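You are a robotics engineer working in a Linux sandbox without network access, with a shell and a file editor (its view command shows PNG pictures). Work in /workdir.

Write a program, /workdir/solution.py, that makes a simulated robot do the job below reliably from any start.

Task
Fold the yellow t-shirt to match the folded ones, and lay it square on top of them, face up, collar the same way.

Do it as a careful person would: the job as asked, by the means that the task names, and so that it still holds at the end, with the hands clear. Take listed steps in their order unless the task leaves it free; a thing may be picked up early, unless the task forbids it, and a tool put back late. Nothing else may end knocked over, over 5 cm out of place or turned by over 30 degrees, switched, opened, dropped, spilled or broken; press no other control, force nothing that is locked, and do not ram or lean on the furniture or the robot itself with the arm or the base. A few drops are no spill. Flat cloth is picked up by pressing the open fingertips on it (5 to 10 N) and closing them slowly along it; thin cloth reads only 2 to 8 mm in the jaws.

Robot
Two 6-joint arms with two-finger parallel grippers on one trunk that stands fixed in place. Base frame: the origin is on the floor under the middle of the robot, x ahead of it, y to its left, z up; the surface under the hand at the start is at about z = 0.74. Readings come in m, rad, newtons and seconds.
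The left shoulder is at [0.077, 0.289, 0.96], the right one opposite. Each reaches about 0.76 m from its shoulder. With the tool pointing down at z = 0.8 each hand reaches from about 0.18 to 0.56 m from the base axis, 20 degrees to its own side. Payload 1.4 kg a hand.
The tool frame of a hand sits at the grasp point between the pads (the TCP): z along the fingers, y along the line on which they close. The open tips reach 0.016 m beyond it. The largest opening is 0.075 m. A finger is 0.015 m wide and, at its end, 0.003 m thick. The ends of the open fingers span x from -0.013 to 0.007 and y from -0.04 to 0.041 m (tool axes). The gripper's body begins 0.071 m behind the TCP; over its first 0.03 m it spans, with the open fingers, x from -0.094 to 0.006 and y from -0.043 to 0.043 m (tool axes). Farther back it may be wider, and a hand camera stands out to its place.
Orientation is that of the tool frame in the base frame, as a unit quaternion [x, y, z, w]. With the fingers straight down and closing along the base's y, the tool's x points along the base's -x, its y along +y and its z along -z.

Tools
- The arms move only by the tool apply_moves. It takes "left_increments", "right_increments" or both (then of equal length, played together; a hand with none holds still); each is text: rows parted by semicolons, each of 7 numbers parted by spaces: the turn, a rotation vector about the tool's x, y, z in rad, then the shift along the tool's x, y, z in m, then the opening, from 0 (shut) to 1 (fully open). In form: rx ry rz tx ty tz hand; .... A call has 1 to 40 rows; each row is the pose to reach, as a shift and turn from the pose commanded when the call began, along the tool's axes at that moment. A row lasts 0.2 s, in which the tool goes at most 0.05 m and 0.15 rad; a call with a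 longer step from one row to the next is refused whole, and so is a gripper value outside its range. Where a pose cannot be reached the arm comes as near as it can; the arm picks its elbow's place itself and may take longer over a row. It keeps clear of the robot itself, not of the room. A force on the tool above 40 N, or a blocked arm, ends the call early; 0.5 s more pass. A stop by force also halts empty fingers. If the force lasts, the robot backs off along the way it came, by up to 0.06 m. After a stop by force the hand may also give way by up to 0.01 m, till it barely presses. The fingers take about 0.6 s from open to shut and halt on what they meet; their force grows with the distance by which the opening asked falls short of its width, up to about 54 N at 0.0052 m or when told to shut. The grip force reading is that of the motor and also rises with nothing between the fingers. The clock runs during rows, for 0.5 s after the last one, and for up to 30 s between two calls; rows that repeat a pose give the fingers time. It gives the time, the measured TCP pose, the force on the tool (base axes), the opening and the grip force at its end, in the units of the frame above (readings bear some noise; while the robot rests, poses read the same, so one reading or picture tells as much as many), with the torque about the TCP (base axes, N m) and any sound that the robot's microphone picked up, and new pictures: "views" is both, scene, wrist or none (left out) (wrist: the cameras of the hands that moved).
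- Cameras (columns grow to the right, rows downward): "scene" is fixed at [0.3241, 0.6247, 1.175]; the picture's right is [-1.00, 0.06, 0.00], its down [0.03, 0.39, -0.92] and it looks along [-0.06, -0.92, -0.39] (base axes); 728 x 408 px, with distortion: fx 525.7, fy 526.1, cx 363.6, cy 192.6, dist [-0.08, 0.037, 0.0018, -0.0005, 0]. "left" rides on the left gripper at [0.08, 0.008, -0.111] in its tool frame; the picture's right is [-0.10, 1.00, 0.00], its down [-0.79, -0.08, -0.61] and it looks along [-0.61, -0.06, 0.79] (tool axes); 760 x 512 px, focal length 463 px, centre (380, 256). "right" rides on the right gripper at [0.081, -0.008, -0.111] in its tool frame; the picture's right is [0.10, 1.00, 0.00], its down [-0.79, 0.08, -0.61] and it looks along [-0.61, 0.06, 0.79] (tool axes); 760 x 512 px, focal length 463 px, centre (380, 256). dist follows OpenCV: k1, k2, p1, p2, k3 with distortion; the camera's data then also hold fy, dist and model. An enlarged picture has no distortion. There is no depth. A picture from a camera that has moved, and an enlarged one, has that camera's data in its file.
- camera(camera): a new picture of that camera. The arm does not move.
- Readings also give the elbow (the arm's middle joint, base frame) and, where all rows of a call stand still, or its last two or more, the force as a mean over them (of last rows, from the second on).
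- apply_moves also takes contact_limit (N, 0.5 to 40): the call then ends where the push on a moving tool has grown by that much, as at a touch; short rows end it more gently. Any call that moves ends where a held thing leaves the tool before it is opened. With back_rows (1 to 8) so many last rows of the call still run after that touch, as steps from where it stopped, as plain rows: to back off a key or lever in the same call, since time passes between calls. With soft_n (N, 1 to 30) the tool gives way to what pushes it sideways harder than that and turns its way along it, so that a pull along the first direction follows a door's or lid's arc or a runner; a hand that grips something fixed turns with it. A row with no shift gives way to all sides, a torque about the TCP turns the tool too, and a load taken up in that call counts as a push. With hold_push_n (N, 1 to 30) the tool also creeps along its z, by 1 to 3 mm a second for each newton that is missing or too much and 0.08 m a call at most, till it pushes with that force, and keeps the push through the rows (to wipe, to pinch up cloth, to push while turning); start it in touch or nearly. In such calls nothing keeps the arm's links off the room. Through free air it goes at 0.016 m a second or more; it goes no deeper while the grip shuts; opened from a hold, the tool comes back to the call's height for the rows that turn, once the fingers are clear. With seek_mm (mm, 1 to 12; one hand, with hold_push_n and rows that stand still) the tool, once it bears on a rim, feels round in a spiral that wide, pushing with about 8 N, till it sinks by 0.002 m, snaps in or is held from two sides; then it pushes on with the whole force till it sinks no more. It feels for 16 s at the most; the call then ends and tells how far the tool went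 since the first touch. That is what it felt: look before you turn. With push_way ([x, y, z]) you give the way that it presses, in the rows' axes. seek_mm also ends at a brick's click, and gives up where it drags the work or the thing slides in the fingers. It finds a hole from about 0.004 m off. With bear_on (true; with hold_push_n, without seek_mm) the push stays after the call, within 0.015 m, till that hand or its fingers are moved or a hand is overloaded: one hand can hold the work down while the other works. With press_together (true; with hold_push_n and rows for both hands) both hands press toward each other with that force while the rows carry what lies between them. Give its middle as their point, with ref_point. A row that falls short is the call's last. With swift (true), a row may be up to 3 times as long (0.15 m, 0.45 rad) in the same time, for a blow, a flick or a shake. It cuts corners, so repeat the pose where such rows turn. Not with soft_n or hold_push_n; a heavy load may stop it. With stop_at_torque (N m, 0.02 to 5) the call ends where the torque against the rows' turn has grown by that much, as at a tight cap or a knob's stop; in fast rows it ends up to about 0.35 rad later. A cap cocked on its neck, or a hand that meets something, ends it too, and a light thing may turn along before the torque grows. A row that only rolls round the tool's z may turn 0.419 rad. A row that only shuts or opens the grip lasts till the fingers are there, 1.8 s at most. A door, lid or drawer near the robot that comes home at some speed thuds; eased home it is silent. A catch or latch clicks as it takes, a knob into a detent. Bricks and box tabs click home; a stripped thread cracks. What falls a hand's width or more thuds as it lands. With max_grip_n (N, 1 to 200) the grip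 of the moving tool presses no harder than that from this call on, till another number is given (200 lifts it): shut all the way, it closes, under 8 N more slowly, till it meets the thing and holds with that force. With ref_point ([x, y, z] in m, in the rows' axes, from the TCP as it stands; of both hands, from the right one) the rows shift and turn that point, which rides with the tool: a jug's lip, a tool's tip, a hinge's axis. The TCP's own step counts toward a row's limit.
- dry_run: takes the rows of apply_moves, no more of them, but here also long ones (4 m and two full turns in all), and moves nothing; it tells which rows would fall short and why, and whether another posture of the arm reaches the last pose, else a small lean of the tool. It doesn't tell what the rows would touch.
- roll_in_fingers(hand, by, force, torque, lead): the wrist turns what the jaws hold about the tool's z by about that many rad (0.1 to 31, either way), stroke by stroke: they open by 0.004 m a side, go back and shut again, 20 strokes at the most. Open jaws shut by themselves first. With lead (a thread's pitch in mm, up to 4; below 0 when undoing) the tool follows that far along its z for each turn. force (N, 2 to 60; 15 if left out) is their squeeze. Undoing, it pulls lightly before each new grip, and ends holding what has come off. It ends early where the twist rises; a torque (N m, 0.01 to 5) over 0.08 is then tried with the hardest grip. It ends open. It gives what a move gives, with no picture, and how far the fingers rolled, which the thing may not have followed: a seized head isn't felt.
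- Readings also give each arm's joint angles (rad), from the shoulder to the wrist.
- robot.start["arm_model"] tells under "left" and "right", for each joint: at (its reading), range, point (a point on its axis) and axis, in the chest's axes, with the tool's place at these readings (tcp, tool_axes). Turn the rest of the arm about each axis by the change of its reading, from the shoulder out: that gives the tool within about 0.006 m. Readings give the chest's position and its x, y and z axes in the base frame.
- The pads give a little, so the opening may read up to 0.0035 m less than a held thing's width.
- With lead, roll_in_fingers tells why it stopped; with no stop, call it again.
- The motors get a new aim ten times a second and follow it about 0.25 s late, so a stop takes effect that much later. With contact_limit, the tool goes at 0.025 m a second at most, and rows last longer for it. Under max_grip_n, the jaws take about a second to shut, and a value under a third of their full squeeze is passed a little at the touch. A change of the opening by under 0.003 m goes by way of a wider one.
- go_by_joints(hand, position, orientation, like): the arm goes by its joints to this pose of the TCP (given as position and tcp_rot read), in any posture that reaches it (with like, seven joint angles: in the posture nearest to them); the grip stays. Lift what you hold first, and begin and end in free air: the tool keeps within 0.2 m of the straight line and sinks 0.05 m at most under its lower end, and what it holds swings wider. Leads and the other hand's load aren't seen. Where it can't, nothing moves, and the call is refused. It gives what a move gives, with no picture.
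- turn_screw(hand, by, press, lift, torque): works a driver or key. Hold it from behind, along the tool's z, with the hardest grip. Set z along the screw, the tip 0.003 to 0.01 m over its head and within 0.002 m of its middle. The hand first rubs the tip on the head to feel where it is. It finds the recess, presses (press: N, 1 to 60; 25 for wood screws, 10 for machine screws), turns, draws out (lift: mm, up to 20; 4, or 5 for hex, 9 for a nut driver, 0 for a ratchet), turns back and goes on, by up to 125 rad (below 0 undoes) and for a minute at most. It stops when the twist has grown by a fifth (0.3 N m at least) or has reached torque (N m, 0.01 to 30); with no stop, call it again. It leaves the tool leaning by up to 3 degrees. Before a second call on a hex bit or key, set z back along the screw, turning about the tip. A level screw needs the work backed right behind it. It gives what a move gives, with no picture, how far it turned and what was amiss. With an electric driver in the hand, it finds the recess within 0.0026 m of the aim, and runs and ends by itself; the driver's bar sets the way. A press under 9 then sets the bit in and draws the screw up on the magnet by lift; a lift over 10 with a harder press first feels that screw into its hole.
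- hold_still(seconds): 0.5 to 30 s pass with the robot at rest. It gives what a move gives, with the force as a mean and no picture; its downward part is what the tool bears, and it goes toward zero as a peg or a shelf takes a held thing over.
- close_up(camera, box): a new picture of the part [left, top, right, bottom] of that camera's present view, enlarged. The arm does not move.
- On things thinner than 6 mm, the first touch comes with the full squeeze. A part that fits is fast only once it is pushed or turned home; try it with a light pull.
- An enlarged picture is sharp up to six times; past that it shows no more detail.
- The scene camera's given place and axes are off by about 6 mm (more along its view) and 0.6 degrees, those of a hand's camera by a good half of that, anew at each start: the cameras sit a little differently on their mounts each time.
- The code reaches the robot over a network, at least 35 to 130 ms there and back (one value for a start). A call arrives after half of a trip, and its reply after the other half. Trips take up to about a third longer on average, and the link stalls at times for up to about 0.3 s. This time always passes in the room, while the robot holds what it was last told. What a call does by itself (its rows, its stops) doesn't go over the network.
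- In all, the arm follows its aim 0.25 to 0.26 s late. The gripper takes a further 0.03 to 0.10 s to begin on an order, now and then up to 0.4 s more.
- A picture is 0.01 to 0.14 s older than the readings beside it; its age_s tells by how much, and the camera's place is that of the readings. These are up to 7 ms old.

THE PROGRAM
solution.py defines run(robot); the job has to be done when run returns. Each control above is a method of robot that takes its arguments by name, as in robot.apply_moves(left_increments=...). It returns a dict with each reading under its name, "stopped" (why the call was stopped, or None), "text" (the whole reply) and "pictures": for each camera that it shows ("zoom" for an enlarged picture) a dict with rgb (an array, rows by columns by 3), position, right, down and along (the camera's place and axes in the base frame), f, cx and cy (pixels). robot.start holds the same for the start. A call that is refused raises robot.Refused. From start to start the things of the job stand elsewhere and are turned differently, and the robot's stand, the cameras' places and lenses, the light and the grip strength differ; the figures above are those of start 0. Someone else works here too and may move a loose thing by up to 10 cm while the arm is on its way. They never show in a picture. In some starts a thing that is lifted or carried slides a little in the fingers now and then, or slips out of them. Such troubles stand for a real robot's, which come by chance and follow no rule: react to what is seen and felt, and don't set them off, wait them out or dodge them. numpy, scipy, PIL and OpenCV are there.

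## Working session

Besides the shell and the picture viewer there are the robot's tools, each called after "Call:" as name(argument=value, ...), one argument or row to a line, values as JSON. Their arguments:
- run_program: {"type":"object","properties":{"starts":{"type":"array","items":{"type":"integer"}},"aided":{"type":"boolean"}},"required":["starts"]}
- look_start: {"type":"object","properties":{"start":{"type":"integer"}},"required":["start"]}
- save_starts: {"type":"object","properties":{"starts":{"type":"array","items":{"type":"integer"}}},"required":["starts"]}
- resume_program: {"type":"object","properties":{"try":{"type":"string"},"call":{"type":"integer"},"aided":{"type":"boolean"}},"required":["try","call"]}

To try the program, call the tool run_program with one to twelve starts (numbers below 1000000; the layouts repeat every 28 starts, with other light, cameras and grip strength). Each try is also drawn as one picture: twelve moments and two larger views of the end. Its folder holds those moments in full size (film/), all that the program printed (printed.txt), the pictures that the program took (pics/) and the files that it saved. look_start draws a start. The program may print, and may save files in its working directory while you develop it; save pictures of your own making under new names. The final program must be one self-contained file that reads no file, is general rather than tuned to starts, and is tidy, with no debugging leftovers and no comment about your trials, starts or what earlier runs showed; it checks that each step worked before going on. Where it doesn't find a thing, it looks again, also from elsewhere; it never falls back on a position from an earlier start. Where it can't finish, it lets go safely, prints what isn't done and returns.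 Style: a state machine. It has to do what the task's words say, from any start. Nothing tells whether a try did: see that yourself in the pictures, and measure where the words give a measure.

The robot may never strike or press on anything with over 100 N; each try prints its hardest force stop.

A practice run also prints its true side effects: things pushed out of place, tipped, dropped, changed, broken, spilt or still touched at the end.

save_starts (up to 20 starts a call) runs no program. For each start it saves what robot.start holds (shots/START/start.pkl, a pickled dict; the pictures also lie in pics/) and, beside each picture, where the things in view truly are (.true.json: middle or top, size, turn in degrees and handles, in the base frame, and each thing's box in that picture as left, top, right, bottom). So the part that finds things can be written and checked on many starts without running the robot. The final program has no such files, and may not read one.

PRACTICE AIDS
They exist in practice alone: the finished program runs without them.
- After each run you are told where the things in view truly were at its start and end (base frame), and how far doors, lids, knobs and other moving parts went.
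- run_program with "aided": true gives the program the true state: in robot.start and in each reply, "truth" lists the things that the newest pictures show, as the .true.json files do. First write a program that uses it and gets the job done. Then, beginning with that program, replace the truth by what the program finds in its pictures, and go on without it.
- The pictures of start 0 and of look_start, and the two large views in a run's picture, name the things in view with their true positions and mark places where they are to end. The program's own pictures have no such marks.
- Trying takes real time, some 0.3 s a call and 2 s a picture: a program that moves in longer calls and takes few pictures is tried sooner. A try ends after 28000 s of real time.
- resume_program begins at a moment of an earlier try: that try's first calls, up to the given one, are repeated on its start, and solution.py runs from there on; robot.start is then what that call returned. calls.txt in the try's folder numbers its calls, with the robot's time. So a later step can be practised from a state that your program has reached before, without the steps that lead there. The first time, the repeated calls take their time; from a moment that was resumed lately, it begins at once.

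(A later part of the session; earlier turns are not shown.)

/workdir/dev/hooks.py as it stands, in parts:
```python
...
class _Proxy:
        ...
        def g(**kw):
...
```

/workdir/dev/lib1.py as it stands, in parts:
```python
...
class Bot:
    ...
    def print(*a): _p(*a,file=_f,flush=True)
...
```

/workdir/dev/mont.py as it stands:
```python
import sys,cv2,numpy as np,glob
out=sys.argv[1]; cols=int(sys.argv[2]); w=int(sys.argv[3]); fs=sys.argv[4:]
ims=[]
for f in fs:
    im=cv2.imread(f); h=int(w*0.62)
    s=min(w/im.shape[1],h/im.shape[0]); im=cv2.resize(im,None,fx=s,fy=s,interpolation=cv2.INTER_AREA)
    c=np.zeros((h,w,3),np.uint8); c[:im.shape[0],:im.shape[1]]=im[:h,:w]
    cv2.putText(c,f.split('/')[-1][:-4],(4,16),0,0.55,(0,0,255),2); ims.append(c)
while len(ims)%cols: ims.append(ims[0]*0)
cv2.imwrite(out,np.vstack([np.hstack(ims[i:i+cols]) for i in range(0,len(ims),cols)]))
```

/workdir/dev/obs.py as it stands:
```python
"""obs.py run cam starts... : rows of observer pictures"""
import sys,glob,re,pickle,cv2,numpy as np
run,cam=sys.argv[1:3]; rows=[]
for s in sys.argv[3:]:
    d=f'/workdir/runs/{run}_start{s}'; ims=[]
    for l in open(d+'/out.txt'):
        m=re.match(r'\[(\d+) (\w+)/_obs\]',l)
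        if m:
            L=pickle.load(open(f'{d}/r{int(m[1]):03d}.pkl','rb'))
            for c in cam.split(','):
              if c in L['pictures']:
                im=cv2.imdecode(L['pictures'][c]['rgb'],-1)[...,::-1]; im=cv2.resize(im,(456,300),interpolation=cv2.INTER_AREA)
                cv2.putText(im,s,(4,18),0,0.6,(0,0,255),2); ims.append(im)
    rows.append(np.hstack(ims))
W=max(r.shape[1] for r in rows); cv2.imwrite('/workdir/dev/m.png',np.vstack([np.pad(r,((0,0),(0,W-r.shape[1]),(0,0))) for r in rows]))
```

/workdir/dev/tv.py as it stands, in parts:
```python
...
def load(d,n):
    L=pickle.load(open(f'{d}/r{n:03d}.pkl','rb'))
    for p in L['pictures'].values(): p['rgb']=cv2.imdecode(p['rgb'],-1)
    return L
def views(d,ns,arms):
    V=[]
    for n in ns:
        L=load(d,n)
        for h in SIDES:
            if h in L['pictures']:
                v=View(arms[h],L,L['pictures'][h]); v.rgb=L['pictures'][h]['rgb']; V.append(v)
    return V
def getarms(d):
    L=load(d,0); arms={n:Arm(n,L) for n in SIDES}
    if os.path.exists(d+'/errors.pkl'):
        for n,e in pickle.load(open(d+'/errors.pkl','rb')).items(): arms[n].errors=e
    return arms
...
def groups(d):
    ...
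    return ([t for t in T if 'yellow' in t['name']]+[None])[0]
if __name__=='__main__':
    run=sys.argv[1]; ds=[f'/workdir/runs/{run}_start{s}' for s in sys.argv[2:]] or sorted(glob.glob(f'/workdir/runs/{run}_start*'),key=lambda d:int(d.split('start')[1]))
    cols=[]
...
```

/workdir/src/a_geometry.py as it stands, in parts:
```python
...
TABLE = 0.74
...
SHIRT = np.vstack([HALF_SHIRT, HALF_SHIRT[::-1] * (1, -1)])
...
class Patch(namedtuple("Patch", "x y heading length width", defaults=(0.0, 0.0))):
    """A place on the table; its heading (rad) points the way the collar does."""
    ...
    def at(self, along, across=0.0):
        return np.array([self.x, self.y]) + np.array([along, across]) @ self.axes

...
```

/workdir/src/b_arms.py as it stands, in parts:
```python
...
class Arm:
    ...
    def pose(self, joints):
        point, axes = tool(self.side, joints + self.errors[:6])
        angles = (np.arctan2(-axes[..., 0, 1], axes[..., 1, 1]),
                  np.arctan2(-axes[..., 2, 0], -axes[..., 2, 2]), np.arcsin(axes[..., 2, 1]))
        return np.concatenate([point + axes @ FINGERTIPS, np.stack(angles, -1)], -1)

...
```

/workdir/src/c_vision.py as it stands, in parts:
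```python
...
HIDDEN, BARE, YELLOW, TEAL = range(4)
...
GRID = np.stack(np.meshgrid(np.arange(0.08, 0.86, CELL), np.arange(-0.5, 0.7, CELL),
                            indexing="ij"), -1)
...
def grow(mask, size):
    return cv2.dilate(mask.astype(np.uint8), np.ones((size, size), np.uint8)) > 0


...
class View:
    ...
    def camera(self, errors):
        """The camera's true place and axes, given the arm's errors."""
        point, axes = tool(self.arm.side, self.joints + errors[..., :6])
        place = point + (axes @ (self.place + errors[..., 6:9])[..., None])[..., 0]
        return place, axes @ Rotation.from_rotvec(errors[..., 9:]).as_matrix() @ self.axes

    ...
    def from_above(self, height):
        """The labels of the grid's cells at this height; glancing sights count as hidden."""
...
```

Call:
run_program(
  starts=[421,427,430,434,449,455,458,462,477,483,486,490],
)

```text
start 421: the program ran to its end; ended at 95 s after 61 calls; force stops 0; side effects: none; picture: runs/015_start421/film.png
truly, at the start (base frame, m): yellow t-shirt middle [0.421, 0.025, 0.742]; folded teal t-shirt middle [0.306, 0.423, 0.771], turned -92.0 degrees; folded orange t-shirt middle [0.316, 0.424, 0.75], turned -95.0 degrees
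truly, at the end (base frame, m): yellow t-shirt middle [0.309, 0.417, 0.799]; folded teal t-shirt middle [0.306, 0.423, 0.771], turned -92.0 degrees; folded orange t-shirt middle [0.316, 0.424, 0.75], turned -95.0 degrees
truly, parts that move: door lever turns from 0 (shut) to 40 (open) degrees: -0 at the start, -0 to -0 on the way, -0 at the end

start 427: the program ran to its end; ended at 101 s after 61 calls; force stops 0; side effects: none; picture: runs/015_start427/film.png
truly, at the start (base frame, m): yellow t-shirt middle [0.444, 0.011, 0.742]; folded teal t-shirt middle [0.344, 0.402, 0.771], turned -107.0 degrees; folded orange t-shirt middle [0.353, 0.404, 0.75], turned -110.0 degrees
truly, at the end (base frame, m): yellow t-shirt middle [0.342, 0.399, 0.8]; folded teal t-shirt middle [0.344, 0.402, 0.771], turned -107.0 degrees; folded orange t-shirt middle [0.353, 0.404, 0.75], turned -110.0 degrees

start 430: the program ran to its end; ended at 96 s after 61 calls; force stops 0; side effects: none; picture: runs/015_start430/film.png
truly, at the start (base frame, m): yellow t-shirt middle [0.451, 0.027, 0.742]; folded teal t-shirt middle [0.291, 0.37, 0.771], turned -76.0 degrees; folded orange t-shirt middle [0.301, 0.382, 0.75], turned -79.0 degrees
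truly, at the end (base frame, m): yellow t-shirt middle [0.303, 0.385, 0.798]; folded teal t-shirt middle [0.291, 0.37, 0.771], turned -76.0 degrees; folded orange t-shirt middle [0.301, 0.382, 0.75], turned -79.0 degrees

start 434: the program ran to its end; ended at 100 s after 61 calls; force stops 0; side effects: none; picture: runs/015_start434/film.png
truly, at the start (base frame, m): yellow t-shirt middle [0.476, -0.121, 0.742]; folded teal t-shirt middle [0.349, 0.253, 0.771], turned -83.0 degrees; folded orange t-shirt middle [0.36, 0.262, 0.75], turned -86.0 degrees
truly, at the end (base frame, m): yellow t-shirt middle [0.336, 0.258, 0.8]; folded teal t-shirt middle [0.349, 0.253, 0.771], turned -83.0 degrees; folded orange t-shirt middle [0.36, 0.262, 0.75], turned -86.0 degrees

start 449: the program ran to its end; ended at 103 s after 72 calls; force stops 0; side effects: none; picture: runs/015_start449/film.png
truly, at the start (base frame, m): yellow t-shirt middle [0.421, 0.025, 0.742]; folded teal t-shirt middle [0.306, 0.423, 0.771], turned -92.0 degrees; folded orange t-shirt middle [0.316, 0.424, 0.75], turned -95.0 degrees
truly, at the end (base frame, m): yellow t-shirt middle [0.362, 0.416, 0.797]; folded teal t-shirt middle [0.306, 0.423, 0.771], turned -92.0 degrees; folded orange t-shirt middle [0.316, 0.424, 0.75], turned -95.0 degrees
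truly, parts that move: door lever turns from 0 (shut) to 40 (open) degrees: -0 at the start, -0 to -0 on the way, -0 at the end

start 455: the program ran to its end; ended at 105 s after 72 calls; force stops 0; side effects: none; picture: runs/015_start455/film.png
truly, at the start (base frame, m): yellow t-shirt middle [0.444, 0.011, 0.742]; folded teal t-shirt middle [0.343, 0.402, 0.771], turned -107.0 degrees; folded orange t-shirt middle [0.353, 0.404, 0.75], turned -110.0 degrees
truly, at the end (base frame, m): yellow t-shirt middle [0.378, 0.394, 0.798]; folded teal t-shirt middle [0.343, 0.402, 0.771], turned -107.0 degrees; folded orange t-shirt middle [0.353, 0.404, 0.75], turned -110.0 degrees

start 458: the program ran to its end; ended at 111 s after 72 calls; force stops 0; side effects: none; picture: runs/015_start458/film.png
truly, at the start (base frame, m): yellow t-shirt middle [0.451, 0.027, 0.742]; folded teal t-shirt middle [0.291, 0.37, 0.771], turned -76.0 degrees; folded orange t-shirt middle [0.301, 0.382, 0.75], turned -79.0 degrees
truly, at the end (base frame, m): yellow t-shirt middle [0.349, 0.393, 0.792]; folded teal t-shirt middle [0.291, 0.37, 0.771], turned -76.0 degrees; folded orange t-shirt middle [0.301, 0.382, 0.75], turned -79.0 degrees

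start 462: the program ran to its end; ended at 110 s after 72 calls; force stops 0; side effects: none; picture: runs/015_start462/film.png
truly, at the start (base frame, m): yellow t-shirt middle [0.476, -0.121, 0.742]; folded teal t-shirt middle [0.349, 0.253, 0.771], turned -83.0 degrees; folded orange t-shirt middle [0.36, 0.262, 0.75], turned -86.0 degrees
truly, at the end (base frame, m): yellow t-shirt middle [0.38, 0.257, 0.796]; folded teal t-shirt middle [0.349, 0.253, 0.771], turned -83.0 degrees; folded orange t-shirt middle [0.36, 0.262, 0.75], turned -86.0 degrees

start 477: the program ran to its end; ended at 101 s after 61 calls; force stops 0; side effects: none; picture: runs/015_start477/film.png
truly, at the start (base frame, m): yellow t-shirt middle [0.421, 0.025, 0.742]; folded teal t-shirt middle [0.306, 0.423, 0.771], turned -92.0 degrees; folded orange t-shirt middle [0.316, 0.424, 0.75], turned -95.0 degrees
truly, at the end (base frame, m): yellow t-shirt middle [0.304, 0.415, 0.798]; folded teal t-shirt middle [0.306, 0.423, 0.771], turned -92.0 degrees; folded orange t-shirt middle [0.316, 0.424, 0.75], turned -95.0 degrees
truly, parts that move: door lever turns from 0 (shut) to 40 (open) degrees: -0 at the start, -0 to -0 on the way, -0 at the end

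start 483: the program ran to its end; ended at 103 s after 61 calls; force stops 0; side effects: none; picture: runs/015_start483/film.png
truly, at the start (base frame, m): yellow t-shirt middle [0.444, 0.011, 0.742]; folded teal t-shirt middle [0.344, 0.402, 0.771], turned -107.0 degrees; folded orange t-shirt middle [0.353, 0.404, 0.75], turned -110.0 degrees
truly, at the end (base frame, m): yellow t-shirt middle [0.335, 0.396, 0.799]; folded teal t-shirt middle [0.344, 0.402, 0.771], turned -107.0 degrees; folded orange t-shirt middle [0.353, 0.404, 0.75], turned -110.0 degrees

start 486: the program ran to its end; ended at 96 s after 61 calls; force stops 0; side effects: none; picture: runs/015_start486/film.png
truly, at the start (base frame, m): yellow t-shirt middle [0.451, 0.027, 0.742]; folded teal t-shirt middle [0.291, 0.37, 0.771], turned -76.0 degrees; folded orange t-shirt middle [0.301, 0.382, 0.75], turned -79.0 degrees
truly, at the end (base frame, m): yellow t-shirt middle [0.286, 0.369, 0.8]; folded teal t-shirt middle [0.291, 0.37, 0.771], turned -76.0 degrees; folded orange t-shirt middle [0.301, 0.382, 0.75], turned -79.0 degrees

start 490: the program ran to its end; ended at 94 s after 61 calls; force stops 0; side effects: none; picture: runs/015_start490/film.png
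truly, at the start (base frame, m): yellow t-shirt middle [0.476, -0.121, 0.742]; folded teal t-shirt middle [0.349, 0.253, 0.771], turned -83.0 degrees; folded orange t-shirt middle [0.36, 0.262, 0.75], turned -86.0 degrees
truly, at the end (base frame, m): yellow t-shirt middle [0.347, 0.256, 0.796]; folded teal t-shirt middle [0.349, 0.253, 0.771], turned -83.0 degrees; folded orange t-shirt middle [0.36, 0.262, 0.75], turned -86.0 degrees
```

```bash
cd /workdir; python3 dev/obs.py 015 right,left 421 427 430 434 2>&1; python3 - <<'EOF'
import cv2
a=cv2.imread('/workdir/dev/m.png'); cv2.imwrite('/workdir/dev/m3.png',cv2.resize(a,None,fx=0.7,fy=0.7,interpolation=cv2.INTER_AREA))
EOF
python3 dev/tv.py 015
```

```text
(no output)
```

View /workdir/dev/m.png

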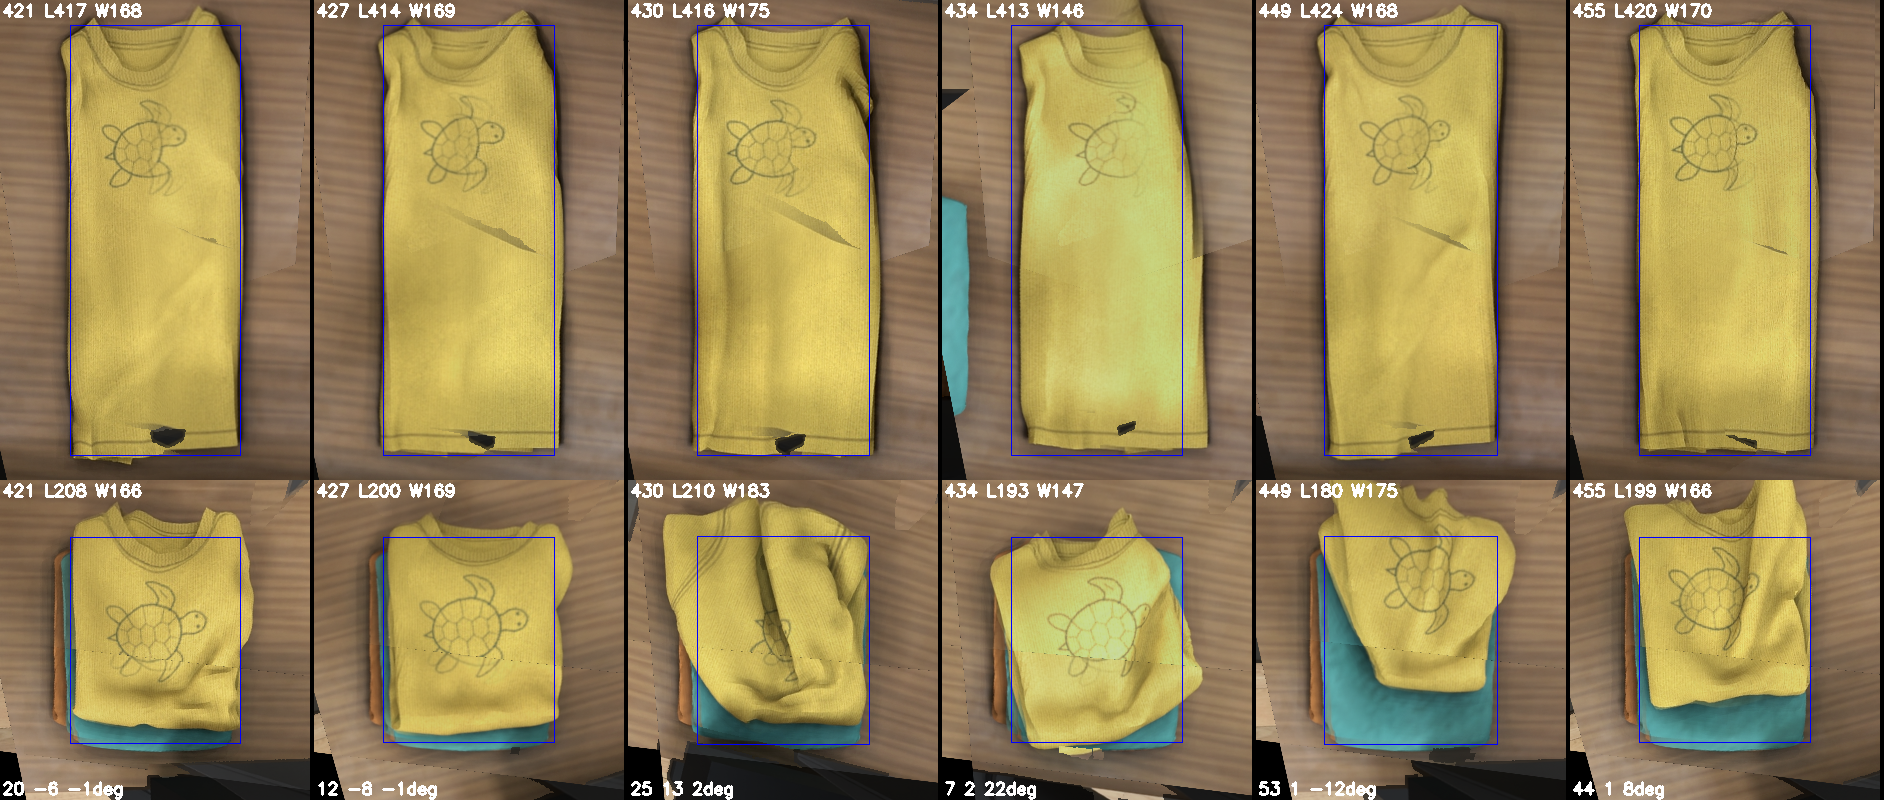

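View /workdir/dev/m2.png

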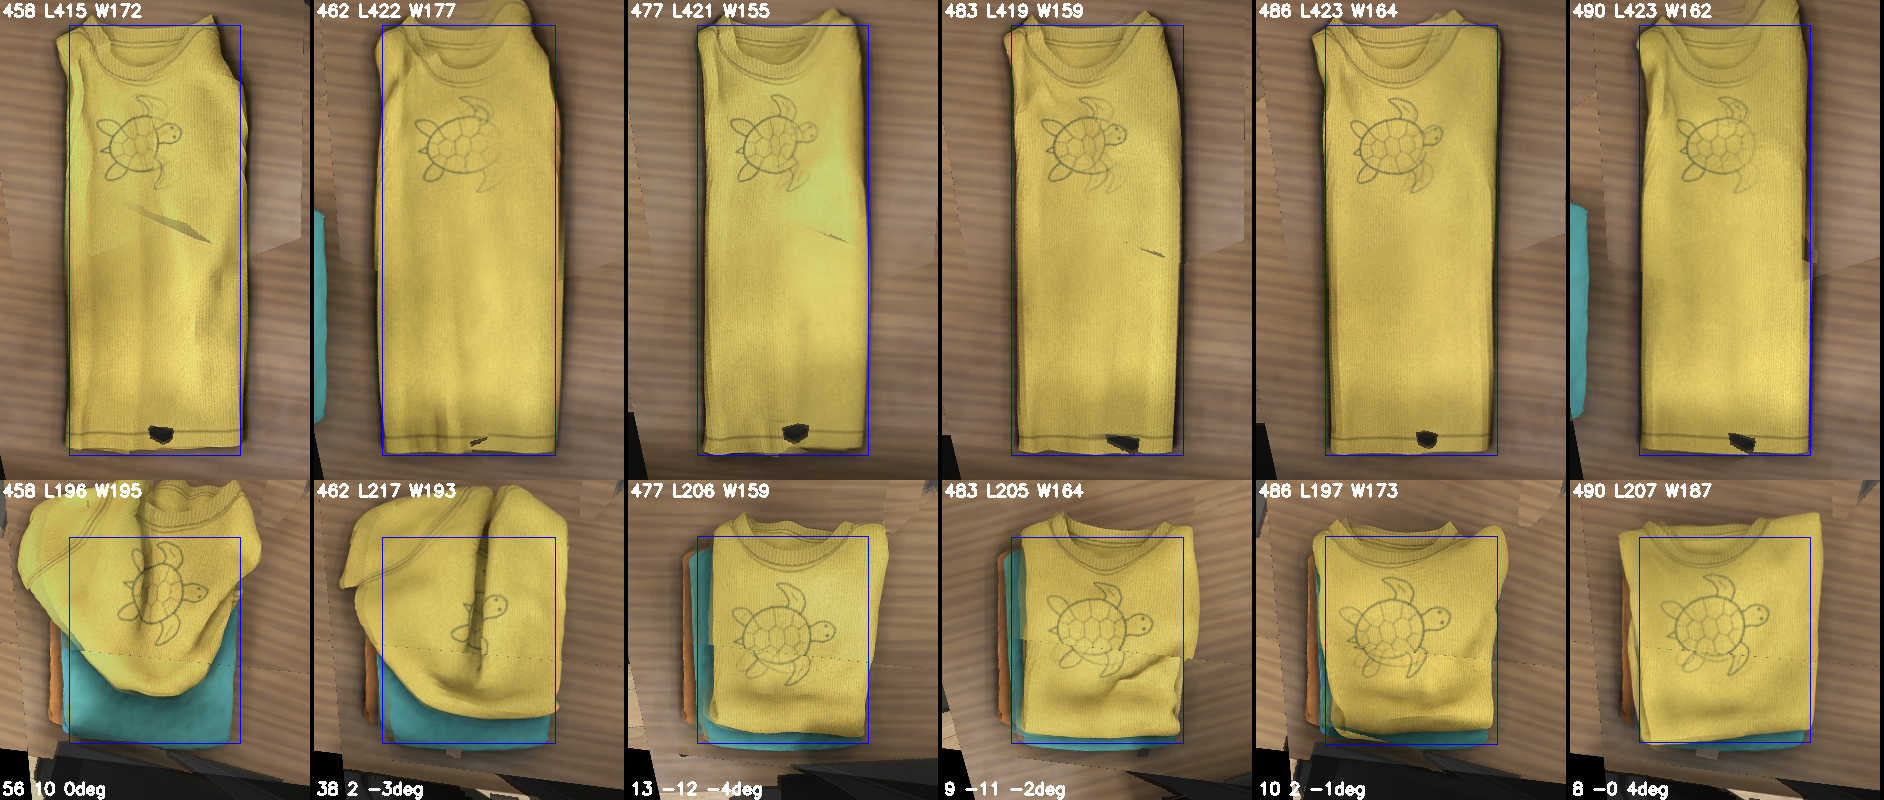

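View /workdir/dev/m3.png

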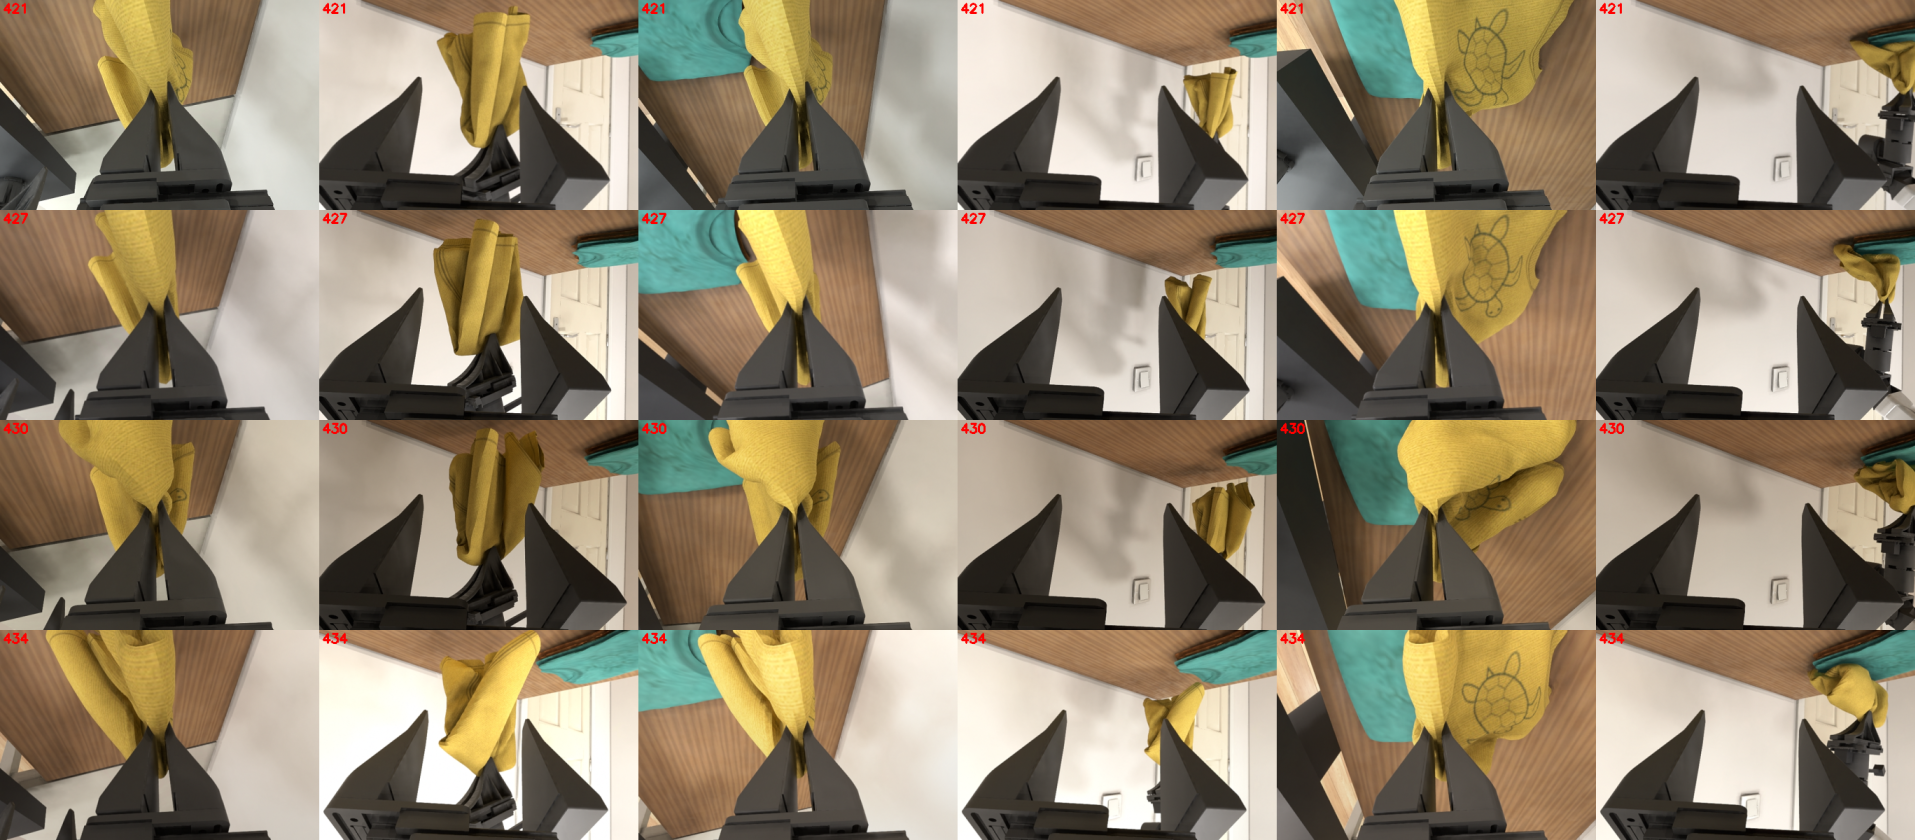

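```bash
cd /workdir; python3 - <<'EOF'
import glob,re
import numpy as np
for d in sorted(glob.glob('runs/01[245]_*')):
    t=open(d+'/out.txt').read()
    B=re.findall(r'\[\d+ (\w+)/pinch\].*\n((?:   .*\n)+)',t)
    out=[]
    for i in range(0,min(len(B),4),2):
        a=re.findall(r'(\w) tip \[([^\]]*)\] ang \[([^\]]*)\] F \[([^\]]*)\] w (\S+)',B[i][1]); b=re.findall(r'(\w) tip \[([^\]]*)\] ang \[([^\]]*)\] F \[([^\]]*)\] w (\S+)',B[i+1][1])
        for x,y in zip(a,b):
            f=lambda s:np.array(s.split(),float)
            out.append('%s z%3.0f>%3.0f F%5.1f>%5.1f w%.1f'%(x[0],f(x[1])[2]*1000-740,f(y[1])[2]*1000-740,f(x[3])[2],f(y[3])[2],float(y[4])*1000))
    print(d[5:],' | '.join(out))
EOF
sed -n 5,28p runs/015_start434/out.txt; python3 dev/mont.py dev/m.png 3 620 $(ls runs/015_start434/pics/0{2,3}*_{left,right}.png | head -6)
```

```text
012_start1008 l z 35>  3 F  3.2> 10.6 w3.0 | r z 30>  3 F  2.8> 11.7 w3.1 | l z 33>  2 F  0.7>  8.4 w6.3
012_start1009 l z 30> -2 F  3.0> 10.1 w2.9 | r z 24>  8 F  2.3> 11.1 w3.1 | l z 31> -3 F  0.0>  6.5 w6.5
012_start1011 l z 34>  0 F  2.6> 10.3 w3.3 | r z 30>  3 F  1.7> 12.1 w4.0 | l z 35> -1 F  1.3>  7.6 w6.4
012_start1012 l z 37>  2 F  3.4> 10.5 w3.9 | r z 27>  4 F  2.1> 14.2 w3.8 | l z 39>  0 F  2.7> 10.0 w4.5
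012_start1015 l z 26> -2 F  1.0>  9.1 w3.3 | r z 29>  4 F  1.6> 11.1 w5.9 | l z 36> -2 F  0.7>  8.3 w6.8
012_start1018 l z 28>  0 F  1.6> 10.1 w2.8 | r z 25>  2 F  0.3>  9.3 w3.5 | l z 34> -2 F  1.4>  8.6 w3.5
012_start1022 l z 33>  5 F  2.6> 11.6 w4.7 | r z 30> -1 F  2.6> 12.2 w3.1 | l z 39>  2 F  0.4> 11.3 w6.8
012_start1023 l z 30>  2 F  1.6> 10.6 w3.6 | r z 31>  6 F  2.2> 11.7 w2.6 | l z 36>  3 F  1.5> 10.3 w7.4
012_start1024 l z 32>  3 F  2.1> 10.8 w2.9 | r z 29>  3 F  1.1> 10.9 w3.8 | l z 37>  0 F  0.7>  9.0 w5.0
012_start1025 l z 33>  3 F  1.8>  9.9 w3.8 | r z 24>  1 F -0.1>  9.0 w3.0 | l z 40>  0 F  0.4> 10.8 w8.7
012_start1028 l z 33>  9 F  2.5> 12.5 w3.5 | r z 30> -1 F  2.0> 11.0 w5.2 | l z 35>  7 F  0.5> 11.6 w4.3
012_start1032 l z 34>  3 F  2.1> 11.0 w3.1 | r z 31>  1 F  1.7> 12.3 w3.3 | l z 35>  3 F  0.6>  9.2 w5.9
014_start361 l z 28>  6 F  2.0>  8.9 w2.9 | r z 31>  4 F  2.8> 15.6 w5.9 | l z 42>  2 F  2.3> 10.6 w7.0
014_start389 l z 28>  4 F  2.1> 10.4 w4.2 | r z 23>  1 F -1.5>  7.1 w2.9 | l z 42>  0 F  2.7>  9.5 w7.0
014_start417 l z 22>  6 F  1.9>  7.9 w3.1 | r z 31>  0 F  3.2> 14.0 w3.3 | l z 44>  0 F  2.1> 12.1 w3.9
014_start445 l z 40>  5 F  3.7> 12.0 w3.5 | r z 30>  2 F  2.7> 13.8 w3.0 | l z 43> -1 F  1.5> 11.1 w8.5
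014_start473 l z 32>  5 F  2.7>  9.6 w3.3 | r z 14>  1 F -3.4>  2.7 w0.0
014_start501 l z 26>  6 F  2.3> 10.7 w3.0 | r z 16>  1 F -1.9>  5.9 w5.0 | l z 43>  1 F  1.8> 11.2 w7.9
014_start529 l z 25>  2 F  1.7>  9.9 w3.0 | r z 16>  0 F -3.0>  4.9 w4.7 | l z 41> -1 F  2.3>  8.7 w4.4
014_start557 l z 31>  5 F  2.0> 10.9 w3.6 | r z 20>  0 F -1.1>  7.6 w6.0 | l z 45>  0 F  1.6> 10.7 w7.5
014_start585 l z 28>  6 F  3.1> 10.1 w3.6 | r z 31>  0 F  1.7> 13.2 w3.0 | l z 42>  0 F  2.0>  8.9 w7.2
014_start613 l z 28>  3 F  1.5>  8.2 w4.5 | r z 29>  1 F  1.7> 12.4 w3.9 | l z 42>  4 F  3.4> 10.8 w8.1 | r z 37>  9 F  2.3> 11.6 w3.3
014_start641 l z 24>  4 F  0.7>  9.8 w3.8 | r z 30>  0 F  2.0> 12.1 w3.4 | l z 42>  6 F  1.8> 12.7 w4.3 | r z 33>  7 F  1.1> 10.4 w3.6
014_start669 l z 25>  7 F  3.0> 11.4 w4.4 | r z 29> -1 F  1.9> 11.4 w5.1 | l z 43>  7 F  2.8> 12.3 w6.7 | r z 35>  6 F  2.4> 10.6 w6.1
015_start421 l z 32> -3 F  3.2>  9.9 w4.6 | r z 27>  4 F  1.8> 10.7 w2.7 | l z 39> -3 F  3.1>  8.6 w7.0
015_start427 l z 22> -1 F  0.8>  7.3 w4.7 | r z 31>  5 F  2.8> 14.1 w2.8 | l z 42> -2 F  2.3>  9.6 w6.0
015_start430 l z 29> -2 F  1.2> 10.2 w2.8 | r z 26>  0 F  1.1>  9.4 w3.6 | l z 43> -4 F  2.8>  9.8 w3.8
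015_start434 l z 35> 10 F  2.8> 12.4 w3.3 | r z 30> -1 F  3.5> 12.5 w5.2 | l z 44>  7 F  2.4> 14.3 w6.3
015_start449 l z 26> -2 F  2.4> 10.0 w3.1 | r z 23>  8 F  1.4> 11.3 w3.1 | l z 39> -4 F  2.5>  9.9 w3.9
015_start455 l z 26>  0 F  1.9>  9.4 w4.5 | r z 26>  2 F  0.6> 11.0 w3.1 | l z 40> -1 F  3.4>  9.9 w4.7
015_start458 l z 23>  2 F  1.7>  9.1 w2.6 | r z 25>  2 F  0.7> 10.1 w3.0 | l z 41> -1 F  2.4> 10.4 w8.6
015_start462 l z 34>  1 F  2.0>  9.7 w2.7 | r z 28>  0 F  3.3> 11.5 w2.9 | l z 43> -2 F  2.2> 10.3 w8.2
015_start477 l z 22> -1 F  0.9>  8.6 w2.7 | r z 29>  5 F  1.8> 12.2 w4.6 | l z 40> -2 F  1.5> 11.1 w8.6
015_start483 l z 23>  1 F  1.3>  8.7 w3.2 | r z 31>  5 F  2.7> 11.8 w2.9 | l z 42> -1 F  2.6> 11.2 w6.6
015_start486 l z 25> -1 F  1.9>  8.8 w3.2 | r z 27>  1 F  1.5> 10.1 w4.1 | l z 42> -3 F  2.0> 10.4 w6.1
015_start490 l z 37>  3 F  2.8> 10.6 w2.9 | r z 28>  0 F  2.3> 12.2 w3.2 | l z 44>  0 F  3.5> 13.1 w9.0
[4 survey/travel] t=13.7 real=6 
## shirt Patch(0.240 -0.150 4.7deg L0.000 W0.000) [ 0.9 -0.4  0.2 -1.5 -1.7  0.7  2.6 -0.9  0. ] [ 0.3  0.7  0.2  2.6  3.7 -0.6  1.6  0.3 -1.8]
[5 stack_views/travel] t=20.6 real=4 
[6 stack_views/travel] t=22.5 real=3 
[7 stack_views/travel] t=26.7 real=6 
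## stack Patch(0.338 0.244 6.8deg L0.205 W0.171) 0.0030 0.9972 0.0356
[8 fold_sides/travel] t=32.9 real=7 
[9 fold_sides/pinch] t=34.9 real=1 
   l tip [ 0.61  -0.04   0.775] ang [-1. 41. -2.] F [ 1.2 -1.   2.8] w 0.0349 gf 0
   r tip [ 0.256 -0.069  0.77 ] ang [ 5. -6.  1.] F [ 0.6 -0.7  3.5] w 0.0353 gf 0
[10 fold_sides/pinch] t=38.3 real=67 
   l tip [ 0.62  -0.042  0.75 ] ang [ 0. 45.  0.] F [-8.6  6.5 12.4] w 0.0033 gf 22
   r tip [ 0.264 -0.064  0.739] ang [ 4. -3.  0.] F [ 2.4  0.  12.5] w 0.0052 gf 8
[11 fold_sides/carry] t=48.9 real=249 
   l tip [0.597 0.1   0.765] ang [ 6. 25.  1.] F [-0.8  0.2  2.3] w 0.0032 gf 22
   r tip [0.249 0.064 0.756] ang [  5. -12.   4.] F [-5.4 -6.8  1. ] w 0.0032 gf 51
[12 fold_sides/let_go] t=51.2 real=33 
   l tip [0.6   0.099 0.822] ang [ 4. 27. -1.] F [-0.5  0.3 -3.7] w 0.0355 gf 0
   r tip [0.248 0.07  0.83 ] ang [  4. -12.   6.] F [ 0.5 -1.4 -2.4] w 0.0348 gf 0
[13 measure/travel] t=55.8 real=12 
[14 measure/travel] t=58.8 real=9 
## measure Patch(0.431 0.030 4.9deg L0.413 W0.146) 0.0322 1.0000 0.0635
[15 single/travel] t=63.0 real=3 
[16 single/travel] t=65.7 real=4 
```

View /workdir/dev/m.png

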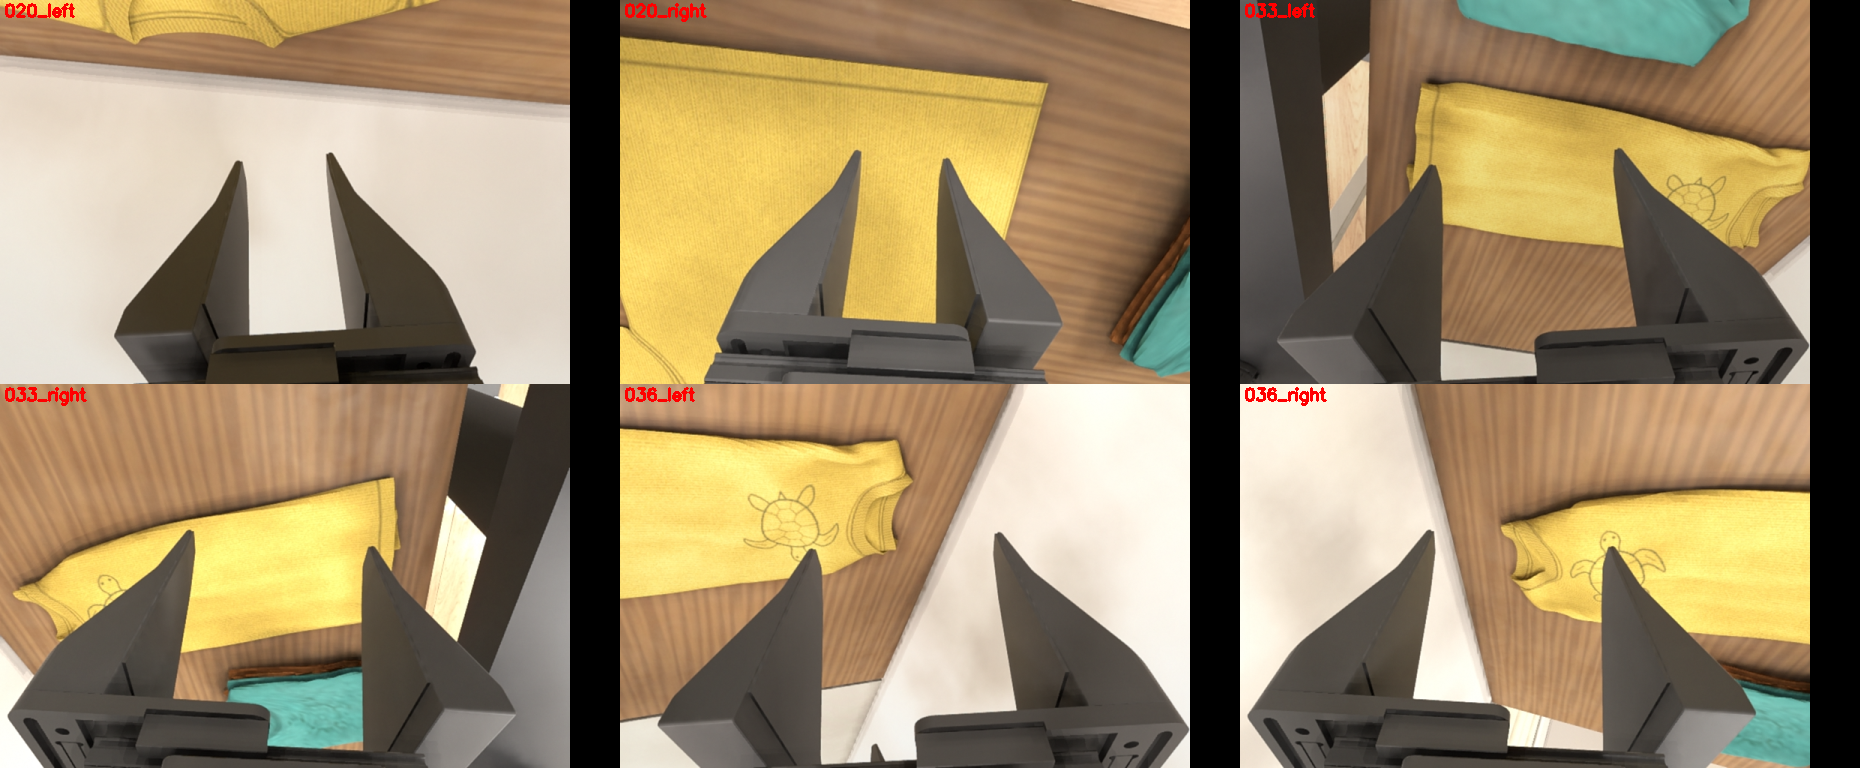

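```bash
cd /workdir; cat > dev/ov2.py <<'EOF'
import sys
sys.argv,args=sys.argv[:1],sys.argv[1:]
exec(open('/workdir/dev/tv.py').read().split("if __name__")[0])
tiles=[]
for a in args:
    d='/workdir/runs/'+a.replace(':','_start'); arms=getarms(d)
    kind,ns,p=[g for g in groups(d) if g[0]=='measure'][0]
    V=views(d,ns,arms); im=np.zeros(GRID.shape[:2]+(3,),np.uint8)+40
    im=cv2.resize(im,None,fx=2,fy=2)
    for v,c in zip(V,[(0,0,255),(255,128,0),(0,160,255),(255,255,0)]):
        m=v.from_above(TABLE+0.008); e=(m==YELLOW)&grow(m==BARE,3)
        for r,q in np.argwhere(e): im[2*r:2*r+2,2*q:2*q+2]=c
        pl,ax=v.camera(v.arm.errors); cv2.circle(im,(int((pl[1]+0.5)*1000),int((pl[0]-0.08)*1000)),5,c,-1)
        print(a,v.arm.name,np.degrees(v.joints).round(0),v.arm.pose(v.joints).round(3))
    im=im[::-1,::-1][130:720,400:960].copy(); cv2.putText(im,a,(4,18),0,0.6,(255,255,255),2); tiles.append(im)
cv2.imwrite('/workdir/dev/m.png',np.hstack(tiles))
EOF
python3 dev/ov2.py 015:434 015:462 015:430
```

```text
015:434 left [ 35.  14.  95.  73.  90. -34.] [ 0.312  0.141  0.937 -1.199  0.006 -0.022]
015:434 right [ 34.  15.  92.  70.  87. -43.] [ 0.332 -0.147  0.936  1.361 -0.016  0.007]
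015:434 left [ 18.  52.  32.  80.  92. -53.] [ 0.562  0.162  0.954 -1.213  0.193  0.24 ]
015:434 right [ 21.  53.  33.  69.  87. -59.] [ 0.585 -0.131  0.945  1.393  0.19  -0.334]
015:462 left [ 35.  13.  96.  73.  91. -34.] [ 0.315  0.139  0.934 -1.216  0.01  -0.017]
015:462 right [ 35.  15.  92.  70.  86. -42.] [ 0.332 -0.15   0.937  1.341 -0.013  0.01 ]
015:462 left [ 18.  50.  36.  78.  92. -53.] [ 0.565  0.157  0.952 -1.238  0.196  0.259]
015:462 right [ 21.  52.  35.  69.  87. -59.] [ 0.577 -0.143  0.935  1.377  0.167 -0.29 ]
015:430 left [ 33.   5. 104.  70.  88. -32.] [ 0.292  0.171  0.938 -1.162  0.014 -0.017]
015:430 right [ 39.  17.  90.  73.  90. -38.] [ 0.322 -0.119  0.936  1.397 -0.016  0.011]
015:430 left [ 15.  47.  42.  78.  89. -51.] [ 0.541  0.198  0.945 -1.182  0.136  0.174]
015:430 right [ 25.  51.  36.  70.  90. -56.] [ 0.571 -0.096  0.948  1.424  0.211 -0.336]
```

View /workdir/dev/m.png

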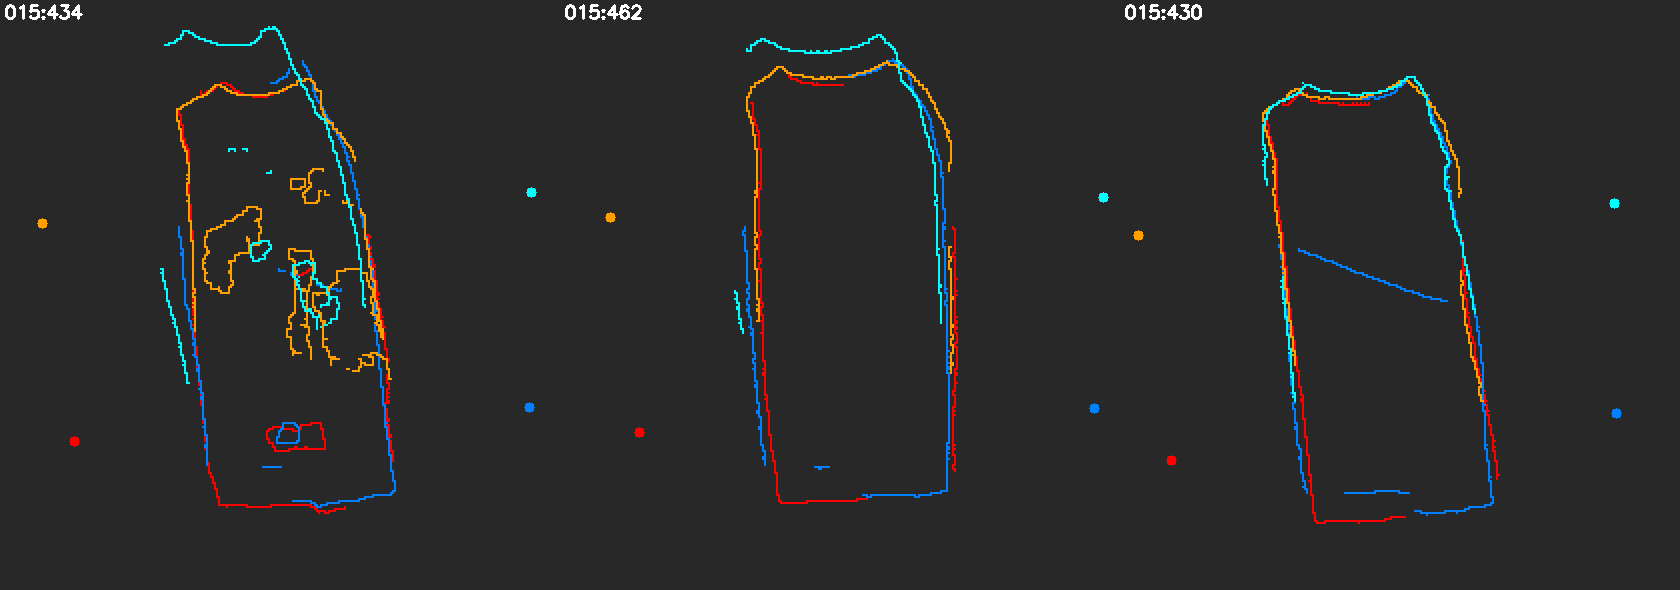

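```bash
cd /workdir; cat > dev/cal.py <<'EOF'
import sys
sys.argv,args=sys.argv[:1],sys.argv[1:]
exec(open('/workdir/dev/tv.py').read().split("if __name__")[0])
d='/workdir/runs/'+args[0].replace(':','_start'); arms=getarms(d)
m=re.search(r'## shirt Patch\((\S+) (\S+) (\S+)deg',open(d+'/out.txt').read()); sh=Patch(float(m[1]),float(m[2]),np.radians(float(m[3])))
T=[]
for v in views(d,range(5),arms):
    im=v.rgb[...,::-1].copy(); pl,ax=v.camera(v.arm.errors)
    P=np.vstack([np.linspace(a,b,30) for a,b in zip(SHIRT,np.roll(SHIRT,-1,0))])@sh.axes+sh.at(0)
    s=(np.c_[P,np.full(len(P),TABLE+0.003)]-pl)@ax; s=s[s[:,2]>0.02]; px=s[:,:2]/s[:,2:]*v.focal+v.centre
    for p in px: cv2.circle(im,tuple(np.clip(p,-999,2000).astype(int)),2,(255,0,0),-1)
    im[(v.labels==YELLOW)&grow(v.labels==BARE,5)]=(0,0,255)
    T.append(cv2.resize(im,(380,256),interpolation=cv2.INTER_AREA))
cv2.imwrite('/workdir/dev/m.png',np.vstack([np.hstack(T[0::2]),np.hstack(T[1::2])]))
EOF
python3 dev/cal.py 015:434; grep -h "## shirt" runs/012_start1022/out.txt runs/015_start{434,462,490}/out.txt runs/008_start14/out.txt; python3 -c "
import pickle; print(pickle.load(open('dev/truth.pkl','rb'))[14])"
```

```text
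## shirt Patch(0.239 -0.151 3.5deg L0.000 W0.000) [ 1.3  0.4 -0.2 -2.1 -1.7 -0.2 -1.8 -0.   0. ] [-0.5  0.7  0.2  2.9  3.6 -0.1 -0.2  2.  -1.9]
## shirt Patch(0.240 -0.150 4.7deg L0.000 W0.000) [ 0.9 -0.4  0.2 -1.5 -1.7  0.7  2.6 -0.9  0. ] [ 0.3  0.7  0.2  2.6  3.7 -0.6  1.6  0.3 -1.8]
## shirt Patch(0.239 -0.152 3.6deg L0.000 W0.000) [ 1.2  0.8 -0.2 -2.5 -1.8  0.1 -1.9  1.3  1. ] [-0.5  0.5  0.5  2.6  3.6 -0.6  2.5  0.  -1.6]
## shirt Patch(0.235 -0.151 3.4deg L0.000 W0.000) [ 1.4  0.3  0.2 -2.2 -1.9 -0.1 -0.9 -1.7  0.4] [-0.6  0.3  1.   2.6  3.7 -0.2 -1.7 -0.2 -0.6]
## shirt Patch(0.235 -0.150 3.2deg L0.000 W0.000) [ 1.5  0.5 -0.7 -1.4 -1.6  0.3 -1.3 -0.7 -1.8] [-0.6  0.3  0.5  3.1  3.8 -0.2 -0.6 -1.5 -1.6]
((np.float64(0.2455), np.float64(-0.143), np.float64(0.09248899412353666), 0.0, 0.0), (0.349, 0.253, np.float64(0.12217304763960307), 0.229, 0.189))
```

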